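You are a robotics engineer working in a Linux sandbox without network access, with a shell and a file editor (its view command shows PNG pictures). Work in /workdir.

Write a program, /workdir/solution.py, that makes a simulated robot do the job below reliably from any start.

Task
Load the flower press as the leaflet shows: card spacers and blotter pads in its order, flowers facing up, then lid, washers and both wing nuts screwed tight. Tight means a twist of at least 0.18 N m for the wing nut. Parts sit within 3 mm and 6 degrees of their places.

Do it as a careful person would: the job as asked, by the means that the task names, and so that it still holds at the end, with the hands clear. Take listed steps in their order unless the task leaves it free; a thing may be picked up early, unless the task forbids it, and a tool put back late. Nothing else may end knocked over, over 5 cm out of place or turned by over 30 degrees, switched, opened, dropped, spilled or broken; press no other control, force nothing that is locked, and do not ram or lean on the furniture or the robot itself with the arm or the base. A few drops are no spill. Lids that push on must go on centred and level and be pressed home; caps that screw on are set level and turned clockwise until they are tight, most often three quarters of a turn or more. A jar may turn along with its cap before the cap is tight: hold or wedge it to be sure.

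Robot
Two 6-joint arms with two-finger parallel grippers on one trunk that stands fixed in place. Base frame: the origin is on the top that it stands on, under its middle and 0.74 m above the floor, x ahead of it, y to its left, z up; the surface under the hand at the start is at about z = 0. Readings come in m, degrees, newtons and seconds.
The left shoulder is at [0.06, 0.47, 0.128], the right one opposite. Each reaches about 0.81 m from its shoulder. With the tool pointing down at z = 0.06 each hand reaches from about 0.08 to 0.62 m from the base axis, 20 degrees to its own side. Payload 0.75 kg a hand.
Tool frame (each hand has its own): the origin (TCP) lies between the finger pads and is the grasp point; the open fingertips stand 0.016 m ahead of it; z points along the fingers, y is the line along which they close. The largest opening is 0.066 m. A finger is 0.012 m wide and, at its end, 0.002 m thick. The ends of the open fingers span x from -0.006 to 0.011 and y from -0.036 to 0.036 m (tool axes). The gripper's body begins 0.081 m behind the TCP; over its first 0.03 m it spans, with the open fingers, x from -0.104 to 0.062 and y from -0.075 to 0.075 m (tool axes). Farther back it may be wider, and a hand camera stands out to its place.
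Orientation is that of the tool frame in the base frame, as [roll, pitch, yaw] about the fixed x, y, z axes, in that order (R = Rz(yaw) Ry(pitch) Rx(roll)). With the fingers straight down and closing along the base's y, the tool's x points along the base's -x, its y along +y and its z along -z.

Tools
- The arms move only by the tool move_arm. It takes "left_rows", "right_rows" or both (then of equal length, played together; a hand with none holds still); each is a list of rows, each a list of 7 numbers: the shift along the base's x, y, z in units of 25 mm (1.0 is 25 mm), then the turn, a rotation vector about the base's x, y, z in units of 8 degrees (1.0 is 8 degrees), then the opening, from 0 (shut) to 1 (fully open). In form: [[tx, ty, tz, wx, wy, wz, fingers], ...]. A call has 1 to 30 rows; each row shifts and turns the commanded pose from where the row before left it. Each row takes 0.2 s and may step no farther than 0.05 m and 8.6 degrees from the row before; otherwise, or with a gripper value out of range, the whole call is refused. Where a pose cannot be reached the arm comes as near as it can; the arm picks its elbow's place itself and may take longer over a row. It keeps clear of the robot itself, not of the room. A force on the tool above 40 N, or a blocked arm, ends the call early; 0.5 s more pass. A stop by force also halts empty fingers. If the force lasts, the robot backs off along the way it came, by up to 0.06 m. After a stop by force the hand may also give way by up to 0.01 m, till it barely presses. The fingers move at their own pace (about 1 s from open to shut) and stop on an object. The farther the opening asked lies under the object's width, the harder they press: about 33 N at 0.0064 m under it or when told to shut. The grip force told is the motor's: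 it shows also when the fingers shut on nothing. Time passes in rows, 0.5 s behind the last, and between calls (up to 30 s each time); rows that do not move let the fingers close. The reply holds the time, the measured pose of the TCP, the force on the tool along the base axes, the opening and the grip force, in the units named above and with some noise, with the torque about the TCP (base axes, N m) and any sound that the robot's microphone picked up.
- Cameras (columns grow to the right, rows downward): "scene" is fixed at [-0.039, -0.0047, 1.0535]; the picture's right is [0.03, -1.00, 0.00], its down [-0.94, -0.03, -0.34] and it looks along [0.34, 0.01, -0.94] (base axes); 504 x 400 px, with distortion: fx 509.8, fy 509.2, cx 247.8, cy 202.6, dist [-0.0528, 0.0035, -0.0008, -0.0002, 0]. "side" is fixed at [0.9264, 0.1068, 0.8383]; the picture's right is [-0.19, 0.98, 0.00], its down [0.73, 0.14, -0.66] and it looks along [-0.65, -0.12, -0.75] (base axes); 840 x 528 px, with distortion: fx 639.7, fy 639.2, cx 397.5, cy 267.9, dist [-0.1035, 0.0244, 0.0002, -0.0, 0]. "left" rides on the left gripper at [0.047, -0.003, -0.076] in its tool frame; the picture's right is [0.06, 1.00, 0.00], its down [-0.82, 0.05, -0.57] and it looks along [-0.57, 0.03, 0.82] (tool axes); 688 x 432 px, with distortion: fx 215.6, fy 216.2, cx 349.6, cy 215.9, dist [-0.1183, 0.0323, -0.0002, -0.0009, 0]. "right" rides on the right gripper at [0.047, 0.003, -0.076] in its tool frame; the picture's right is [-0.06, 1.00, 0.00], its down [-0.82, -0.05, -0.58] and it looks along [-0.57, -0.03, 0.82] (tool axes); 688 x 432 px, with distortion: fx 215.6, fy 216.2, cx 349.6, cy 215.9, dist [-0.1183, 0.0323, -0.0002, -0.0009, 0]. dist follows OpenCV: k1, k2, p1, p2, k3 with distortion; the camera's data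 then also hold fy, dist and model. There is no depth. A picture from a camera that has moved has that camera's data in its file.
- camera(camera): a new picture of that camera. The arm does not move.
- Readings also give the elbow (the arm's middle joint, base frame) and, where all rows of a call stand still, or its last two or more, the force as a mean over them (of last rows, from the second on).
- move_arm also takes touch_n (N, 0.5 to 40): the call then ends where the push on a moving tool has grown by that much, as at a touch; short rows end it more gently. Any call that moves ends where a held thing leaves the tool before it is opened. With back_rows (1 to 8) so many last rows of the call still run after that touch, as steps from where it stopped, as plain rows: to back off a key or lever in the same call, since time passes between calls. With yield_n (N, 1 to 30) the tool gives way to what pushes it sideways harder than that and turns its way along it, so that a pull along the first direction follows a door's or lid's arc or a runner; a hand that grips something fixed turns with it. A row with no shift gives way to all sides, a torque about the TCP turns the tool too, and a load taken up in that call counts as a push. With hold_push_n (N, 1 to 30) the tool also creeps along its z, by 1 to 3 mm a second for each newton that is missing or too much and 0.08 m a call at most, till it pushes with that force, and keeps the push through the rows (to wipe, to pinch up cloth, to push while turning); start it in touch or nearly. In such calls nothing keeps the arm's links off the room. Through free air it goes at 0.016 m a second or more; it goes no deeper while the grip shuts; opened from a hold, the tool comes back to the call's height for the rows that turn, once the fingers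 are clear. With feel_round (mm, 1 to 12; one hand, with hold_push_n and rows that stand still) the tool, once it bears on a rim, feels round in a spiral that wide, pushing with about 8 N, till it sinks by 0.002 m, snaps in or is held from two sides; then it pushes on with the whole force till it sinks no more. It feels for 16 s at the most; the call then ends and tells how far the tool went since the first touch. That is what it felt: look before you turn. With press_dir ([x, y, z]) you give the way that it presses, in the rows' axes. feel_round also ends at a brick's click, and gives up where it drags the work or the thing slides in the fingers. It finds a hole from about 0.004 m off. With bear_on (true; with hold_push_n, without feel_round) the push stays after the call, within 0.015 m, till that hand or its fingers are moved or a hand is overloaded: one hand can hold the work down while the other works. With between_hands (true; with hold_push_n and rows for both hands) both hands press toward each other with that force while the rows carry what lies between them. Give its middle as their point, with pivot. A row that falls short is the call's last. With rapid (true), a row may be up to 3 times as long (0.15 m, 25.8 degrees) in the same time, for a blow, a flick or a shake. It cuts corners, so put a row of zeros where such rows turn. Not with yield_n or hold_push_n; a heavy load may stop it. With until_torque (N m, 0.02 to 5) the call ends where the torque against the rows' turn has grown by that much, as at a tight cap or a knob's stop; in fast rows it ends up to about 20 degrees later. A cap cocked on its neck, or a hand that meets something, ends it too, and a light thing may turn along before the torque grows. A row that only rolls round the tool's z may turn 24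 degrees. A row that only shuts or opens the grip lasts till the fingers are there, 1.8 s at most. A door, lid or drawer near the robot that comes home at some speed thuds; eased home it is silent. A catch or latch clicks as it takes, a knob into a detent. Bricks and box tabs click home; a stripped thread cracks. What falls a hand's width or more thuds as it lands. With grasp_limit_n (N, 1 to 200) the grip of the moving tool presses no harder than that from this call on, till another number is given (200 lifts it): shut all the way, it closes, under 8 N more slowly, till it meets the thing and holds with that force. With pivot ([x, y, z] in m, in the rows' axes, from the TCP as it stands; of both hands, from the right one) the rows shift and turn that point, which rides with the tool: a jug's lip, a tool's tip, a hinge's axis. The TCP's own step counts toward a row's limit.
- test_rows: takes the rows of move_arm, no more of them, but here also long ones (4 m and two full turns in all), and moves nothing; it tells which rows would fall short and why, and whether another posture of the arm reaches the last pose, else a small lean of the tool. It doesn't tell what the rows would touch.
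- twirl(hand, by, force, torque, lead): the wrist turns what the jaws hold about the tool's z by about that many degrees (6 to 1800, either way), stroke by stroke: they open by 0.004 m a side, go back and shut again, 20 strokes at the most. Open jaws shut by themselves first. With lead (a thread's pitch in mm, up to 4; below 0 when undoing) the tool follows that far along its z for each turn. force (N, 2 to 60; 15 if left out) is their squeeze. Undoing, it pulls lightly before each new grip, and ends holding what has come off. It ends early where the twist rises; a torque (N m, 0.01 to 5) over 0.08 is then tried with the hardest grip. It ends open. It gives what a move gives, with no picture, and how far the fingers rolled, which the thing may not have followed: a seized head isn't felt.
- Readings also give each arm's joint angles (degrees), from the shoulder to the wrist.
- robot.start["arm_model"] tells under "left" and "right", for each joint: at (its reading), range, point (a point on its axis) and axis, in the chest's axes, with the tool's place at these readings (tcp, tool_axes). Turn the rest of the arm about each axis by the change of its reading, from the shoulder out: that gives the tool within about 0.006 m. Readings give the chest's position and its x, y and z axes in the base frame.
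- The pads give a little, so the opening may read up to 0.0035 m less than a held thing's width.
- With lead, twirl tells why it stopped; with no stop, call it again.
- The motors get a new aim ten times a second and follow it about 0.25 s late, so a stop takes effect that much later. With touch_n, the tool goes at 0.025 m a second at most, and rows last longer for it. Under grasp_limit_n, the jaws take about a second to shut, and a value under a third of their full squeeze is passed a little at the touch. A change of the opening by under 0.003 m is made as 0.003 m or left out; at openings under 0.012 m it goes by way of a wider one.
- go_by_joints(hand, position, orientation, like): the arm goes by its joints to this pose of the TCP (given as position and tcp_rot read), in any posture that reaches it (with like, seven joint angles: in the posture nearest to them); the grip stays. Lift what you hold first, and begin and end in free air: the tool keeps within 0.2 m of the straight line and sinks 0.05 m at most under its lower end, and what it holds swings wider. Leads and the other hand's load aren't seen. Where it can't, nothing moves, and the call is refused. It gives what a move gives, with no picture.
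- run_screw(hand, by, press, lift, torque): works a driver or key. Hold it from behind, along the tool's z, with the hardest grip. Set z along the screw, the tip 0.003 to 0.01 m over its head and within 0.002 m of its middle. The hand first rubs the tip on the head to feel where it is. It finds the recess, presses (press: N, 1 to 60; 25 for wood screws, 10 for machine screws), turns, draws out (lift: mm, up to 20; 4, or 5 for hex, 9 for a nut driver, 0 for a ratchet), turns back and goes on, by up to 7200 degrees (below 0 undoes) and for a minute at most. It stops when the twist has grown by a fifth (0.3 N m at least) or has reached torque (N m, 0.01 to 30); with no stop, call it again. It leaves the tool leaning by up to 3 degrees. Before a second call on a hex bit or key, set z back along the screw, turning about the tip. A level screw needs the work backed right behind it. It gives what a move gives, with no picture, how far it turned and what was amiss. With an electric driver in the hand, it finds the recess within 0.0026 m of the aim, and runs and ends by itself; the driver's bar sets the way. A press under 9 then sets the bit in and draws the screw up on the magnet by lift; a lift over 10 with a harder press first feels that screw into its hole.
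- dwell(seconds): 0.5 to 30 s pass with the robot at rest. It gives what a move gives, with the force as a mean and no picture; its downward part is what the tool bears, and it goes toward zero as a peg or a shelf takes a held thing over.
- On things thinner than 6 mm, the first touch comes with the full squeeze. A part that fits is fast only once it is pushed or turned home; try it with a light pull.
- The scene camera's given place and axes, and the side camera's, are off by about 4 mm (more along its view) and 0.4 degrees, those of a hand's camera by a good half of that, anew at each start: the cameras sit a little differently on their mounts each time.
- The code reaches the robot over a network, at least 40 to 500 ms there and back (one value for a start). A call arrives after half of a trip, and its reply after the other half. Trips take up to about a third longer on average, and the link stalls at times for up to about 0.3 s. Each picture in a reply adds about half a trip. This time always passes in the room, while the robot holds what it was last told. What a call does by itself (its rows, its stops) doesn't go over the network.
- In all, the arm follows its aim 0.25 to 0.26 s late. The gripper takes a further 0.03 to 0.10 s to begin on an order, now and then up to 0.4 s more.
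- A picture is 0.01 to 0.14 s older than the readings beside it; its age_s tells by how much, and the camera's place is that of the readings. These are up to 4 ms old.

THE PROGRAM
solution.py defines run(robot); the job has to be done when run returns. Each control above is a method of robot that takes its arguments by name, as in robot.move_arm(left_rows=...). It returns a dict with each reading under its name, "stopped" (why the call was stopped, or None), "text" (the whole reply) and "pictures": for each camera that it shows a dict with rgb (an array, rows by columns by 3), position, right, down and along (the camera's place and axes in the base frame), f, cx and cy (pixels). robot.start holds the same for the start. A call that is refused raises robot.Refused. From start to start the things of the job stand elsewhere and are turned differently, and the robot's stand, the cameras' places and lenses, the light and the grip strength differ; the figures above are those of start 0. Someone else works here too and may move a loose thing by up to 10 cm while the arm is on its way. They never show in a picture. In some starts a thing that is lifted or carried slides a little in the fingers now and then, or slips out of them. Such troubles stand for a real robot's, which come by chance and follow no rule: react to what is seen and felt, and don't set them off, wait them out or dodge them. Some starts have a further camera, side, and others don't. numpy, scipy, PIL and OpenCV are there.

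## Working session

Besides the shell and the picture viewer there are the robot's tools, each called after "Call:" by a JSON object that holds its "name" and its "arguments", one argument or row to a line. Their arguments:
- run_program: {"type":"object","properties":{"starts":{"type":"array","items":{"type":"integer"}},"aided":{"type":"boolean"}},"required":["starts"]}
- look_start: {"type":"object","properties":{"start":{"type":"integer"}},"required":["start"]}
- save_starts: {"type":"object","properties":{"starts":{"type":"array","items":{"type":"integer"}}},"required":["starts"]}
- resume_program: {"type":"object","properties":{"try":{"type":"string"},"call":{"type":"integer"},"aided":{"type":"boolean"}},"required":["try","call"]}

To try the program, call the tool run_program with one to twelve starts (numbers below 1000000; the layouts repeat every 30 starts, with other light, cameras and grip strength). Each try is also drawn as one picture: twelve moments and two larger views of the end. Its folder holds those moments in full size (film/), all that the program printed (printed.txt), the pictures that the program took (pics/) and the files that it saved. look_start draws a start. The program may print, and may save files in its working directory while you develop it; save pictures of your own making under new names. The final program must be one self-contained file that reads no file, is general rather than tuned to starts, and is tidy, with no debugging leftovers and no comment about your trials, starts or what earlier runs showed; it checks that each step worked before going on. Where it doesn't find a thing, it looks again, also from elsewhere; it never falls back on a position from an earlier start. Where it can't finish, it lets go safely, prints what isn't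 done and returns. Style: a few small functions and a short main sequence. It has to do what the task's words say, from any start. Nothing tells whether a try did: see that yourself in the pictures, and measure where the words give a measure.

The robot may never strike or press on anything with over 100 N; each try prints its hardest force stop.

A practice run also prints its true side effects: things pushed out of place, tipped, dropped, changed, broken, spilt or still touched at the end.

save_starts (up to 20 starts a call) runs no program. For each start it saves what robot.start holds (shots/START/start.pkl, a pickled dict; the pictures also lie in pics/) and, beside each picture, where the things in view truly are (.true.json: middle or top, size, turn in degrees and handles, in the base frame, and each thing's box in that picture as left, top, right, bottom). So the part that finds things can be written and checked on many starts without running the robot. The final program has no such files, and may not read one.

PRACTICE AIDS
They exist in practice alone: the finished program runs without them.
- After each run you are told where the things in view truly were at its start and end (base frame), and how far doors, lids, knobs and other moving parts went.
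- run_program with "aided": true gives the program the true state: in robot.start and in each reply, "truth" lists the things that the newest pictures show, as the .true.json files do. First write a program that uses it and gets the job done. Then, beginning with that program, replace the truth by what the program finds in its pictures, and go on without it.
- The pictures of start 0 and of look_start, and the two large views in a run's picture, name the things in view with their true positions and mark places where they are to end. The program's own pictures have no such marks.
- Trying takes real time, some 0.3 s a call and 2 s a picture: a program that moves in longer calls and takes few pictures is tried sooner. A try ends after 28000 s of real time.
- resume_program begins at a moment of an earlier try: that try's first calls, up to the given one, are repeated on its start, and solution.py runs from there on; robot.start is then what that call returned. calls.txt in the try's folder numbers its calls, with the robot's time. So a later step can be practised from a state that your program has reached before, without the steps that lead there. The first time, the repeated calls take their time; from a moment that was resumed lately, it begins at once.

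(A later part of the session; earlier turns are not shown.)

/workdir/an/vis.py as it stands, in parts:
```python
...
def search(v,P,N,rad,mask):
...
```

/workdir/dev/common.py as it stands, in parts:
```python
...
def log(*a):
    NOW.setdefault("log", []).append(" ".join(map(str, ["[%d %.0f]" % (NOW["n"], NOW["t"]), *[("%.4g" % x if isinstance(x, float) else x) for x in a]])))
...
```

```bash
cd /workdir && cat > an/seton.py <<'E'
import sys,glob,re
for d in sorted(sum([glob.glob(f'/workdir/runs/{p}*') for p in sys.argv[1:]],[])):
    L=open(d+'/log.txt').read().splitlines(); side=None; seq=[]; hold=''
    for l in L:
        m=re.search(r'STEP fasten_nut \((-?1)',l)
        if m: side=m.group(1); seq=[]
        if side is None: continue
        v=lambda s:'('+','.join('%.1f'%float(x) for x in re.findall(r'-?\d+\.?\d*',s))+')'
        if '] holding' in l: seq=[]; hold=v(l.split('holding')[1].split(']')[0])+l.split('tilt')[1].split()[0][:3]
        if '] hover' in l: h=v(l.split('hover')[1]); seq=[seq[0] if False else 'H'+h]
        if '] peck' in l: a=l.split('peck')[1].split(']'); seq.append(v(a[0])+v(a[1]).split(',')[-1][:-1]+'N')
        if '] set on' in l:
            t=float(l.split()[-1]); print(d[-3:],side.rjust(2),'BAD' if t<174 else 'ok ',hold,' '.join(seq),'=>',v(l.split('set on')[1].split(']')[0]),t)
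E
python3 an/seton.py 033 030
```

```text
222 -1 ok  (1.5,0.1,21.6)0.1 H(0.3,-0.1,-2.7) (-0.2,-0.1,3.0)8.5N => (0.3,0.2,-3.0) 179.8
222  1 ok  (1.7,0.3,24.5)0.4 H(0.5,-0.1,-4.6) (-0.1,0.6,-0.6)6.6N (0.8,0.8,-0.8)8.4N (-0.9,-1.3,2.8)3.9N => (1.0,1.6,-2.8) 179.7
225  1 ok  (0.9,0.1,22.1)0.2 H(-0.2,-0.6,-3.2) (0.4,-0.2,2.6)2.1N => (-0.4,0.1,-2.7) 179.8
226 -1 ok  (1.3,0.1,23.9)0.2 H(0.4,-0.1,-3.9) (0.2,-0.3,3.0)6.1N => (-0.4,-0.1,-3.0) 179.6
226  1 ok  (2.0,0.1,18.3)0.5 H(-0.3,-0.2,-2.5) (-0.5,-0.3,2.8)6.5N => (0.6,0.4,-2.9) 179.6
235 -1 ok  (0.7,0.0,22.5)0.0 H(0.2,-1.3,-3.7) (-1.6,-1.0,0.3)8.5N (-0.4,-0.6,0.7)10.0N (-0.5,-0.6,0.8)10.1N (0.0,-0.5,1.1)8.4N => (-0.6,0.1,-1.1) 179.9
235  1 ok  (1.4,0.1,20.6)0.0 H(0.0,0.1,-3.9) (-0.8,2.0,0.8)6.3N (-0.1,1.3,0.8)5.8N (-0.7,-1.0,3.9)4.6N => (0.9,2.2,-3.9) 179.9
241  1 ok  (-0.1,0.3,23.4)0.3 H(-0.3,0.3,-2.7) (0.5,-0.8,4.3)1.1N => (-0.5,0.8,-4.5) 179.7
241 -1 ok  (0.6,-0.0,19.7)0.1 H(-0.2,-0.3,-3.4) (0.2,0.2,3.3)7.8N => (-0.3,-0.2,-3.3) 179.7
253  1 ok  (0.2,0.1,21.4)0.2 H(-0.0,0.5,-2.6) (-0.8,0.7,2.0)0.9N => (0.8,-0.4,-2.8) 179.7
253 -1 ok  (2.0,0.1,23.5)0.2 H(-0.1,-0.4,-3.2) (-0.8,0.5,4.8)3.1N => (-0.6,-1.0,-4.8) 179.8
258  1 ok  (0.1,0.1,21.8)0.2 H(-0.3,0.5,-3.1) (-0.2,-0.0,2.5)6.4N => (0.3,0.0,-2.5) 179.7
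258 -1 ok  (0.6,0.0,20.0)0.4 H(0.6,0.1,-2.7) (-0.0,0.0,2.6)6.4N => (0.0,-0.1,-2.6) 179.4
259  1 ok  (0.6,0.1,21.1)0.1 H(0.4,-0.5,-1.7) (-0.9,0.1,1.3)2.3N => (0.9,0.6,-1.6) 179.9
259 -1 ok  (1.2,0.0,21.2)0.1 H(-0.4,0.3,-2.8) (-0.7,0.2,2.9)8.0N => (0.7,-0.3,-2.9) 179.8
263 -1 ok  (0.9,0.2,20.4)0.1 H(-0.1,0.4,-2.3) (-1.2,-0.1,2.8)6.5N => (1.0,-0.1,-2.8) 179.7
263  1 ok  (0.8,0.1,21.1)0.5 H(0.2,0.5,-4.3) (-0.3,0.4,2.7)5.1N => (0.4,-0.3,-2.7) 179.5
266  1 ok  (-0.0,0.1,22.4)0.4 H(0.1,0.1,-1.9) (0.6,0.2,3.4)2.4N => (-0.5,-0.3,-3.4) 179.5
266 -1 ok  (1.1,0.2,21.8)0.1 H(-0.5,-0.0,-3.8) (-0.2,1.1,3.1)6.3N => (0.1,-1.2,-3.1) 179.7
268 -1 ok  (1.6,0.2,22.5)0.0 H(-0.0,-0.5,-3.0) (0.6,0.7,2.5)7.2N => (-0.6,-0.8,-2.5) 179.8
268  1 ok  (0.6,0.4,22.3)0.3 H(0.1,-0.2,-1.7) (-0.1,-0.2,2.6)0.5N => (0.0,0.3,-2.9) 179.6
269  1 ok  (1.7,-0.1,24.2)0.5 H(0.6,0.7,-4.8) (-0.1,1.1,-0.9)9.4N (-0.8,0.5,-0.8)10.0N (1.2,-0.4,2.4)5.7N => (-1.1,0.5,-2.4) 179.4
269 -1 ok  (1.4,0.2,22.9)0.2 H(-0.3,-0.3,-2.6) (-0.1,-0.1,3.0)8.9N => (0.1,-0.0,-3.1) 179.9
302  1 ok  (-0.4,0.0,15.6)0.5 H(0.2,-0.5,-4.1) (0.7,-0.4,4.0)1.9N => (-0.6,0.5,-4.0) 179.4
302 -1 BAD (1.1,-0.0,21.4)0.2 H(-0.4,-0.4,-3.8) (-1.0,-0.6,-0.1)8.6N (-1.5,-1.9,0.4)9.5N (1.8,-0.7,-0.3)11.0N (-0.1,1.6,2.2)6.0N => (-2.2,-2.2,-2.6) 169.4
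302 -1 ok  (-0.2,-0.1,21.0)0.3 H(0.4,-0.5,-3.0) (-1.1,-1.5,0.4)9.5N (0.2,-0.9,0.1)10.3N (0.4,0.7,3.2)5.9N => (-0.8,-0.9,-3.3) 179.5
303 -1 ok  (0.1,0.2,21.0)0.2 H(0.0,-0.5,-2.9) (-0.0,0.2,3.0)8.4N => (0.0,-0.2,-3.0) 179.6
303  1 ok  (1.5,0.1,22.1)0.1 H(-0.0,0.2,-3.6) (-0.2,-0.2,3.4)4.5N => (0.2,0.3,-3.4) 179.9
307 -1 ok  (0.5,0.0,21.3)0.1 H(0.1,-0.5,-4.2) (-1.7,-0.7,0.7)6.6N (-1.1,-0.3,0.8)8.3N (-0.5,-0.9,1.8)0.8N => (-0.6,0.3,-2.4) 179.7
307  1 ok  (-0.1,0.2,22.8)0.1 H(-0.0,-0.4,-3.2) (-0.4,0.7,-0.2)8.2N (-0.1,2.2,0.6)9.8N (-0.5,-0.9,-0.3)8.2N (0.6,1.0,2.3)5.4N => (-0.7,0.8,-2.5) 179.7
309  1 ok  (0.3,0.3,25.9)0.1 H(-0.0,0.7,-3.0) (-0.1,0.4,3.1)7.7N => (0.1,-0.3,-3.1) 179.8
309 -1 ok  (0.2,0.1,21.1)0.2 H(-0.3,0.3,-3.8) (-0.6,0.5,3.2)6.2N => (0.5,-0.5,-3.3) 179.7
311 -1 BAD (-1.5,-0.1,18.8)0.9 H(-0.3,-0.6,-4.8) (-1.5,-1.2,-0.1)7.7N (-1.0,-0.5,1.1)7.2N => (-1.7,-1.0,-1.0) 163.5
311 -1 ok  (0.8,0.1,21.5)0.1 H(-0.6,-0.1,-4.8) (-1.6,-0.9,0.2)8.6N (0.2,-0.1,2.1)8.2N => (-0.9,-0.3,-2.3) 179.7
311  1 ok  (2.4,0.3,19.6)0.1 H(0.3,0.2,-3.2) (0.7,-0.1,2.7)8.0N => (-0.6,0.2,-2.7) 179.9
314 -1 ok  (-0.8,0.0,18.9)0.5 H(0.5,0.1,-3.2) (0.7,-0.1,2.8)8.4N => (-0.7,-0.1,-2.8) 179.3
314  1 ok  (0.9,-0.1,20.7)0.0 H(0.5,-0.2,-3.0) (0.3,-0.1,2.8)7.2N => (-0.2,0.0,-2.8) 180.0
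315  1 ok  (1.0,0.1,20.2)0.1 H(0.1,0.1,-3.2) (0.4,-0.2,2.6)9.1N => (-0.4,0.3,-2.6) 179.8
315 -1 ok  (1.6,-0.0,22.2)0.1 H(-0.4,0.1,-3.9) (-0.8,-0.3,-0.1)9.2N (-2.8,-0.8,0.5)9.9N (1.1,0.2,-0.0)10.6N (0.2,0.3,0.1)9.7N (-0.4,-0.8,2.4)5.5N => (-0.3,0.4,-2.5) 179.7
316 -1 BAD (0.3,0.1,22.7)0.3 H(0.1,0.1,-3.5) (-1.2,-1.2,0.3)7.6N (-0.4,-0.3,2.0)6.4N => (-2.4,-1.5,-1.9) 167.4
316 -1 BAD (0.2,0.0,21.8)0.2 H(-0.1,-0.1,-3.0) (-1.2,-0.8,0.1)7.3N (-0.1,0.3,1.6)5.4N => (-2.2,-1.6,-1.5) 167.4
316 -1 BAD (1.1,-0.0,21.9)0.1 H(0.0,-0.4,-4.1) (-1.6,-2.1,-0.2)10.7N (-0.8,0.2,1.5)5.7N => (-1.4,-1.6,-1.7) 169.0
316 -1 ok  (0.8,-0.2,21.7)0.0 H(-0.3,-0.1,-3.8) (-1.8,-1.1,0.1)7.6N (-0.6,0.0,2.2)7.1N => (-0.0,-0.5,-2.4) 179.8
316  1 ok  (1.2,0.1,21.9)0.2 H(-0.4,-0.1,-2.5) (0.3,-0.0,1.8)6.7N => (-0.4,0.8,-2.0) 179.9
321 -1 ok  (-0.2,0.2,20.7)0.2 H(-0.3,0.0,-3.2) (-0.1,-0.4,2.7)8.5N => (-0.4,0.2,-2.9) 179.9
321  1 ok  (-0.1,0.0,24.0)0.2 H(0.4,0.4,-4.3) (-0.4,1.9,-0.2)8.4N (0.4,-0.8,2.7)4.4N => (-0.2,0.9,-2.8) 179.7
325 -1 ok  (2.0,0.3,21.2)0.0 H(0.1,-0.2,-3.1) (-0.6,-0.7,1.3)10.4N => (0.4,0.7,-1.3) 179.9
325  1 ok  (0.5,-0.0,20.5)0.1 H(0.4,-0.6,-2.7) (-0.9,0.4,2.4)5.1N => (1.0,1.4,-2.6) 179.7
327 -1 ok  (0.1,-0.0,19.1)0.6 H(0.1,0.1,-2.6) (-0.5,-0.1,2.5)7.3N => (0.4,-0.1,-2.6) 179.3
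327  1 ok  (0.7,0.1,21.3)0.1 H(-0.3,0.3,-5.0) (-0.8,-0.1,3.0)9.5N => (0.7,0.2,-2.9) 179.8
```

```bash
cd /workdir && show(){ awk '/STEP nut_order/{c++} c>=1' runs/$1/log.txt | sed -e "s/\[(\[/(/; s/np.float64//g" | grep -v "nuts \[\|stroke\|\] nut \[\|in hand\|peck\|hover" ; }; show 033_start302 | awk '/STEP fasten_nut \(-1/{c++} c>=1' | cut -c1-125 | head -42; echo; show 033_start316 | grep "grasp yaw\|RESULT\|SETBACK\|set down\|holding" | cut -c1-135 | sed -n 9,40p;  grep -B3 "not where it was" runs/033_start315/log.txt | cut -c1-170 | sed 's/array//g'
```

```text
[602 1095] STEP fasten_nut (-1,)
[602 1095] studs-base [-1.11  2.71] 4 cal 1.542
[634 1126] grasp yaw 63.06 lean 30 opening 0.02984 shut 0.0145 pad [-0.72  3.08  8.99]
[638 1135] gripped nut 0.0147 [ 0.55 -0.92  1.68 -2.65 -2.44 -5.41] [0.1 0.  0.4]
[638 1135] slide [  -16.53    14.12     0.       0.       0.   -1570.8 ]
[639 1140] slid 0.0147 [ 0.7  0.8 -0.7]
[641 1145] RESULT (0.331, 0.016, 0.085], 138.0, 0), ([0.183, -0.378, 0.006], 170.0, 98)]
[720 1185] grasp yaw -8.507 lean 22 opening 0.02824 shut 0.0145 pad [-0.46 -1.9   8.94]
[725 1211] gripped nut 0.0163 [  0.79   1.7   -0.17   0.2   -1.19 -10.6 ] [ 1.7 -3.8 15.2]
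[725 1211] slide [ 0. 20.  0.  0.  0.  0.]
[726 1213] slid 0.0127 [ -1.9 -13.7  16.6]
[727 1214] STOP move_arm stopped in row 1 (right hand): the force on the tool passed its limit at 42 N (the readings are from
[727 1214] SETBACK fasten_nut (-1,) stopped in row 1 (right hand): the force on the tool passed its limit at 42 N (the readin
[750 1246] grasp yaw 76.88 lean 8.088 opening 0.04227 shut 0.0255 pad [-0.62 -2.8  11.21]
[754 1254] gripped nut 0.0325 [ 0.34  0.74  0.08 -0.49  0.94 -0.4 ] [-2.9 -1.8 18.7]
[757 1259] holding [13.89 -0.29 10.94] tilt 90.03 (0.331, 0.016, 0.085], 138.0, 0), ([0.182, -0.363, 0.115], 165.0, 98)]
[757 1259] set down [328.64 -81.18  71.2 ] lean 76 nut 14.2 [  35.53   20.45  126.03  109.76   58.46 -146.9 ]
[763 1273] down [ 0.43 -0.18  0.16 -8.84  0.67  1.71] [-2.1 -2.7  3.9] 13.54
[779 1312] grasp yaw -258 lean 8.538e-07 opening 0.0426 shut 0.0255 pad [-0.  -2.   7.8]
[784 1322] gripped nut 0.033 [ 0.68 -0.34  0.34 -0.54 -4.28  1.42] [0.7 0.9 6.2]
[787 1325] holding [ 1.12 -0.04 21.37] tilt 0.256 (0.331, 0.016, 0.085], 138.0, 0), ([0.33, -0.086, 0.11], -168.0, 1)]
[802 1361] set on [-2.25 -2.22 -2.57] 169.4
[802 1361] SETBACK fasten_nut (-1,) the wing nut has slid in the fingers
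[826 1423] grasp yaw -256 lean 8.538e-07 opening 0.0426 shut 0.0255 pad [ 0.  -2.   7.8]
[830 1431] gripped nut 0.033 [-0.56  0.92  0.84  4.93 -0.36  1.47] [-0.3  0.4  5. ]
[833 1434] holding [-0.25 -0.06 20.99] tilt 0.3359 (0.33, 0.014, 0.085], 138.0, 0), ([0.331, -0.085, 0.112], -166.0, 0)]
[848 1470] set on [-0.84 -0.89 -3.31] 179.5
[856 1492] on stud [ 0.71  0.2  -3.81] 173.3 fit 0.7524 (0.331, 0.015, 0.085], 138.0, 0), ([0.33, -0.125, 0.09], -7.0, 0)]
[882 1596] STOP move_arm stopped in row 6 (right hand): the torque grew by the amount asked; the commanded pose is now the me
[882 1596] seat 12 5.245 [-0.11 -0.53 -0.91] [0.05 0.01 0.07 0.04 0.06 0.04 0.03 0.07 0.08 0.04 0.03 0.08]
[886 1602] tight [ 0.   -0.    0.06  0.28  0.3 ]
[896 1618] on stud [-0.44 -0.45 -8.34] 71.18 fit 0.6902 (0.331, 0.015, 0.085], 138.0, 0), ([0.329, -0.125, 0.085], -109.0, 0)
[899 1624] on stud [-0.37 -0.25 -8.64] 70.81 fit 0.6898 (0.331, 0.015, 0.085], 138.0, 0), ([0.329, -0.125, 0.085], -109.0, 0)

[487 718] set down [284.    18.04  71.2 ] lean 64 nut 26.12 [  70.75   13.06  125.02 -132.61   27.74  147.91]
[510 767] grasp yaw -218.1 lean 8.538e-07 opening 0.0426 shut 0.0255 pad [ 0.  -2.   7.8]
[520 778] holding [ 0.26  0.07 22.66] tilt 0.3124 (0.221, 0.174, 0.017], 119.0, 115), ([0.277, 0.019, 0.11], 51.0, 0)]
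[532 799] SETBACK fasten_nut (-1,) the wing nut has slid in the fingers
[556 853] grasp yaw -217.9 lean 8.538e-07 opening 0.0426 shut 0.0255 pad [ 0.   -2.01  7.8 ]
[566 866] holding [ 0.23  0.01 21.75] tilt 0.2995 (0.221, 0.174, 0.017], 119.0, 115), ([0.275, 0.019, 0.111], 52.0, 1)]
[579 889] SETBACK fasten_nut (-1,) the wing nut has slid in the fingers
[602 935] grasp yaw -37.76 lean 0 opening 0.0426 shut 0.0255 pad [-0.   2.   7.8]
[609 945] holding [ 0.29  0.29 20.12] tilt 0.05789 (0.221, 0.174, 0.017], 119.0, 115), ([0.273, 0.024, 0.109], 52.0, 0)]
[609 945] set down [284.24  18.21  71.2 ] lean 0.002495 nut 0.05783 [ 62.89  31.73  69.27   3.2   78.83 152.37]
[631 986] grasp yaw -89.71 lean 0 opening 0.0426 shut 0.0255 pad [-0.   2.   7.8]
[638 995] holding [ 1.37  0.09 21.63] tilt 0.2003 (0.221, 0.174, 0.017], 119.0, 115), ([0.279, 0.016, 0.109], 180.0, 1)]
[638 995] set down [283.95  18.11  71.2 ] lean 0.197 nut 0.03592 [ 62.84  31.36  69.71   3.3   78.61 152.31]
[662 1037] grasp yaw -89.82 lean 0 opening 0.0426 shut 0.0255 pad [-0.   2.   7.8]
[669 1046] holding [ 0.22  0.12 19.47] tilt 0.3576 (0.221, 0.174, 0.017], 119.0, 115), ([0.28, 0.016, 0.11], 0.0, 0)]
[669 1046] set down [283.9   18.06  71.2 ] lean 0.2601 nut 0.2454 [ 62.9   31.67  69.65   3.33  78.32 152.35]
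[692 1088] grasp yaw -89.93 lean 1.207e-06 opening 0.0426 shut 0.0255 pad [-0.   2.   7.8]
[699 1097] holding [ 1.76  0.08 20.75] tilt 0.3887 (0.221, 0.174, 0.017], 119.0, 115), ([0.279, 0.015, 0.109], 179.0, 1)]
[699 1097] set down [283.92  18.04  71.2 ] lean 0.103 nut 0.3748 [ 62.86  31.43  69.79   3.26  78.55 152.32]
[721 1139] grasp yaw -90.31 lean 1.207e-06 opening 0.0426 shut 0.0255 pad [-0.   2.   7.8]
[728 1148] holding [ 0.27  0.04 20.15] tilt 0.2184 (0.221, 0.174, 0.017], 119.0, 115), ([0.28, 0.014, 0.11], -1.0, 1)]
[728 1148] set down [283.92  18.01  71.2 ] lean 0.1793 nut 0.1247 [ 62.92  31.71  69.46   3.3   78.54 152.38]
[750 1191] grasp yaw -89.51 lean 1.207e-06 opening 0.0426 shut 0.0255 pad [0.  2.  7.8]
[757 1201] holding [ 1.14  0.06 21.56] tilt 0.07234 (0.221, 0.174, 0.017], 119.0, 115), ([0.279, 0.017, 0.109], -180.0, 0)]
[757 1201] set down [283.9   17.98  71.2 ] lean 0.02893 nut 0.06631 [ 63.04  32.08  68.55   3.19  79.3  -27.48]
[778 1241] grasp yaw -89.96 lean 0 opening 0.0426 shut 0.0255 pad [-0.   2.   7.8]
[785 1250] holding [ 1.35  0.07 21.67] tilt 0.1538 (0.221, 0.174, 0.017], 119.0, 115), ([0.281, 0.016, 0.109], 180.0, 0)]
[785 1250] set down [283.89  17.97  71.2 ] lean 0.1406 nut 0.06229 [ 62.87  31.48  69.55   3.28  78.72 152.34]
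[807 1291] grasp yaw -90.14 lean 1.207e-06 opening 0.0426 shut 0.0255 pad [-0.   2.   7.8]
[814 1301] holding [ 2.01  0.06 21.96] tilt 0.02729 (0.221, 0.174, 0.017], 119.0, 115), ([0.28, 0.015, 0.108], 0.0, 0)]
[814 1301] set down [283.89  17.94  71.2 ] lean 0.02387 nut 0.01324 [ 63.09  32.24  68.18   3.19  79.51 -27.42]
[822 1310] SETBACK fasten_nut (-1,) the wing nut does not come upright
[423 731] studs-base [-2.21  1.53] 4 cal 2.377
[427 740] nuts [([ 217.28, -137.36,    7.  ]), ([167.96, 104.81,   7.  ])]
[430 745] nuts [([ 217.28, -137.36,    7.  ]), ([167.96, 104.81,   7.  ])]
[430 745] SETBACK fasten_nut (1,) the wing nut is not where it was
--
[550 1032] studs-base [-0.88  0.25] 4 cal 2.377
[554 1042] nuts [([222.09,  53.72,   7.  ]), ([221.89, 203.29,   7.  ]), ([ 407.31, -199.7 ,   19.  ]), ([ 215.64, -134.75,    7.  ])]
[559 1061] nuts [([222.09,  53.72,   7.  ]), ([221.89, 203.29,   7.  ]), ([ 407.31, -199.7 ,   19.  ]), ([ 215.64, -134.75,    7.  ])]
[559 1061] SETBACK fasten_nut (-1,) the wing nut is not where it was
[567 1071] nuts [([222.09,  53.72,   7.  ]), ([221.89, 203.29,   7.  ]), ([ 407.31, -199.7 ,   19.  ]), ([ 215.64, -134.75,    7.  ])]
[572 1091] nuts [([222.09,  53.72,   7.  ]), ([221.89, 203.29,   7.  ]), ([ 215.13, -133.31,    7.  ])]
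[575 1095] nuts [([222.09,  53.72,   7.  ]), ([221.89, 203.29,   7.  ]), ([ 215.13, -133.31,    7.  ])]
[575 1095] SETBACK fasten_nut (-1,) the wing nut is not where it was
```

```bash
cd /workdir && cat src/f_nutsee.py; grep -n "^def travel" -A22 src/e_plates.py | cut -d- -f2-
```

```text
# ---------------------------------------------------------------- wing nuts in pictures

def nut_pieces():
    """The corners of the hub and of both wings. The frame lies in the hub's base, x along the wings."""
    hub = np.vstack([Part.circle(0, radius, 1, 14)[0] + height * Z for radius, height in HUB])
    wing = np.array([[x, y, z] for x, z in WING for y in (-WING_HALF, WING_HALF)])
    return [hub, wing, wing * [-1, 1, 1]]


NUT_PIECES = nut_pieces()
NUT_POINTS = np.vstack(NUT_PIECES)


def brass(view):
    """How surely each pixel shows brass, which pales where it is bright."""
    red, blue, _ = np.moveaxis(view.colour, -1, 0)
    least_red = np.where(view.exposure[..., 0] > 0.85, -0.06, 0.16)
    return np.clip((-blue - 1.2 * red - 0.28) / 0.2, 0, 1) * (red > least_red)


def glare(view):
    """The pixels that are too bright to have a colour, as on a wing that mirrors a lamp."""
    return cv2.dilate((view.exposure[..., 1] > 0.92).astype(np.uint8), disc(1))


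class Silhouette:
    """The brass in a picture round a place, to be compared with a nut's outline. Glare may be either."""

    def __init__(self, view, place, radius=28):
        self.view = view
        self.scale = view.focal[0] / np.linalg.norm(view.pose[:3, 3] - place) * 0.001
        millimetres = np.stack(np.meshgrid(*[np.arange(-radius, radius + 1)] * 2), -1)
        self.grid = np.float32(view.pixels(place) + self.scale * millimetres)
        seen = view.sample(cv2.GaussianBlur(brass(view), (0, 0), 0.4 * self.scale), self.grid)
        seen = cv2.morphologyEx(seen, cv2.MORPH_CLOSE, disc(1))
        solid = binary_fill_holes(seen > 0.5)
        seen[cv2.erode(solid.astype(np.uint8), disc(1)) > 0] = 1
        in_sight = (view.sample(view.hidden, self.grid, 1) == 0) & (np.linalg.norm(millimetres, axis=2) < radius)
        self.glaring = in_sight & ~solid & (cv2.dilate(view.sample(glare(view), self.grid), disc(1)) > 0)
        self.known = in_sight & ~self.glaring
        self.seen = seen * self.known

    def drawn(self, T, blur=0.35):
        """How far a nut at T covers each pixel."""
        distance = np.inf
        for piece in NUT_PIECES:
            hull = cv2.convexHull(self.view.pixels(carry(T, piece)).astype(np.float32))[:, 0]
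            normals = unit((np.roll(hull, -1, 0) - hull)[:, ::-1] * np.float32([1, -1]))
            beyond = normals @ self.grid.reshape(-1, 2).T - (hull * normals).sum(1, keepdims=True)
            distance = np.minimum(distance, beyond.max(0))
        return 0.5 - 0.5 * np.tanh(distance.reshape(self.seen.shape) / (2 * blur * self.scale))

    def overlap(self, T):
        """The share of the outline and the brass that they have in common."""
        drawn = self.drawn(T)
        both, either = np.minimum(drawn, self.seen).sum(), np.maximum(drawn, self.seen)[self.known].sum()
        shining = min(drawn[self.glaring].sum(), 2 * both)
        return (both + shining) / max(either + shining, 30)

    def aligned(self, T, reach=11):
        """The nut, shifted level to where its outline covers the most brass and the least else."""
        evidence = np.pad(np.float32(2 * self.seen - self.known), reach)
        best = cv2.minMaxLoc(cv2.matchTemplate(evidence, np.float32(self.drawn(T)), cv2.TM_CCORR))[3]
        view, middle = self.view, carry(T, NUT_MIDDLE)
        ray = view.rays(view.pixels(middle) + self.scale * (np.array(best) - reach))[0]
        return shifted(T, raised(view, view.pose[:3, 3] + ray, middle[2]) - middle)


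def fit_nut(silhouettes, guess, spread, level=None, axes=np.eye(3)):
    """The nut's pose near guess; spread tells how far its middle may shift and turn along the axes."""
    middle = pose(carry(guess, NUT_MIDDLE), axes)

    def moved(x):
        T = middle @ twist(x * spread) @ inverse(middle) @ guess
        return T if level is None else shifted(T, (level + x[2] * spread[2] - carry(T, NUT_POINTS)[:, 2].min()) * Z)

    def errors(x, blur):
        return np.concatenate([x] + [(s.drawn(moved(x), blur) - s.seen)[s.known] for s in silhouettes])

    x = np.zeros(6)
    for blur in (1.0, 0.35):
        x = least_squares(lambda y: errors(y - 10, blur), x + 10, diff_step=0.003, max_nfev=8, xtol=1e-3).x - 10
    return moved(x), np.mean([s.overlap(moved(x)) for s in silhouettes])


def resting_nut(place, yaw, tilt, roll):
    """A nut with its middle over place, lying on the level of place."""
    T = turn(Z, yaw) @ turn(X, tilt) @ turn(Z, roll)
    lowest = carry(T, NUT_POINTS)[:, 2].min()
    return shifted(T, place - np.r_[carry(T, NUT_MIDDLE)[:2], lowest])


def press_corners(world, height):
    """The corners of the stack at this height."""
    x, y = np.array(PLATE_SIZE) / 2 + 0.001
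    return carry(at_height(world.studs.pose, height), [[x, y, 0], [-x, y, 0], [-x, -y, 0], [x, -y, 0]])


def hide_kit(world, view, sides):
    """Hide what might pass for brass: the pads, the sides of the stack, the nuts on these sides' studs."""
    before, top = view.hidden, press_corners(world, world.top())
    view.hide(np.r_[top, press_corners(world, BOARD_TOP)])
    lid = cv2.fillConvexPoly(np.zeros_like(before), np.clip(view.pixels(top), -3000, 3000).astype(np.int32), 1)
    view.hidden = np.where(lid, before, view.hidden)
    for part in world.present:
        if part not in world.stack and part.kind not in ("studs", "washer"):
            view.hide(carry(part.pose, part.points))
    for side in sides:
        view.hide(Part.circle(0, 0.017, 1, 12)[0] + world.stud(side) + 0.005 * Z)


def brass_spots(world, view):
    """The places of brass patches that may be nuts, with the patches' areas, the largest last."""
    eye, spots = view.pose[:3, 3], []
    near = disc(round(0.004 * view.focal[0] / eye[2]))
    mask = cv2.morphologyEx(((brass(view) > 0.5) & (view.hidden == 0)).astype(np.uint8), cv2.MORPH_CLOSE, near)
    _, labels, stats, middles = cv2.connectedComponentsWithStats(mask)
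    glaring = np.unique(labels[cv2.dilate(glare(view), near) > 0])
    for label in range(1, len(stats)):
        ray, right, down = view.rays(middles[label] + [[0, 0], [1, 0], [0, 1]])
        for level in (world.top(), BOARD_TOP, 0.0):
            distance = (level + 0.007 - eye[2]) / min(ray[2], -0.01)
            place = eye + distance * ray
            if ground(world, place) >= level:
                break
        area = stats[label, 4] * np.linalg.norm(np.cross(right - ray, down - ray)) * distance ** 2
        in_reach = -0.3 < place[0] - world.middle[0] < 0.2 and abs(place[1]) < 0.6 and ray[2] < -0.5
        if in_reach and (3e-5 if label in glaring else 1e-4) < area < 9e-4 and ground(world, place) < level + 0.02:
            spots.append((place, area))
    return sorted(spots, key=lambda spot: spot[1])


def locate_nut(world, views, place, known=None):
    """The pose of the nut that best explains the brass round place, and its overlap in each view."""
    place = np.r_[place[:2], ground(world, place)]
    for view in views if place[2] < world.top() else ():
        view.hide(press_corners(world, world.top()))
    silhouettes = [Silhouette(view, place + 0.007 * Z) for view in views]
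    clearest = max(silhouettes, key=lambda silhouette: silhouette.seen.sum())
    guesses = [clearest.aligned(resting_nut(place, yaw, *rest)) for rest in NUT_RESTS for yaw in range(0, 360, 20)]
    guesses = sorted(guesses, key=lambda T: -sum(s.overlap(T) for s in silhouettes))[:4]
    guesses = guesses if known is None else [known] + guesses[:3]
    spread = np.array([0.004, 0.004, 0.0003, 0.05, 0.05, 0.3])
    nut = max((fit_nut(silhouettes, T, spread, place[2]) for T in guesses), key=lambda found: found[1])[0]
    if slant(nut) < 12:
        upright = resting_nut(np.r_[carry(nut, NUT_MIDDLE)[:2], place[2]], heading(nut[:3, 0]), 0, 0)
        nut = fit_nut(silhouettes, upright, spread * [1, 1, 1, 0.05, 0.05, 1], place[2])[0]
    return nut, np.array([silhouette.overlap(nut) for silhouette in silhouettes])
4:def travel(arm, goal, **options):
    """Go to goal by way of a height that clears the studs."""
    T, way = arm.tool(), []
    if np.linalg.norm(T[:2, 3] - goal[:2, 3]) > 0.02 or np.linalg.norm(gap(goal, T)[3:]) > 0.3:
        way = [at_height(P, TRAVEL) for P in (T, goal) if P[2, 3] < TRAVEL - 0.005]
    arm.go(*way, goal, **options)


def park(arm):
    """Lift the hand and take it over its own side of the board."""
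    travel(arm, downward([0.27, 0.36 * arm.side, 0.20], 45 * arm.side, 10), speed=0.22)


def take_turn(world, arm):
    """Get the other hand out of the way."""
    world.busy, other = arm, world.arm(-arm.side)
    if other.tool()[1, 3] * other.side < 0.28:
        park(other)


def visit(world, arm, lookout):
    """Take the hand to a lookout; whether it is within reach."""
    x, y, z, yaw, tilt = lookout
```

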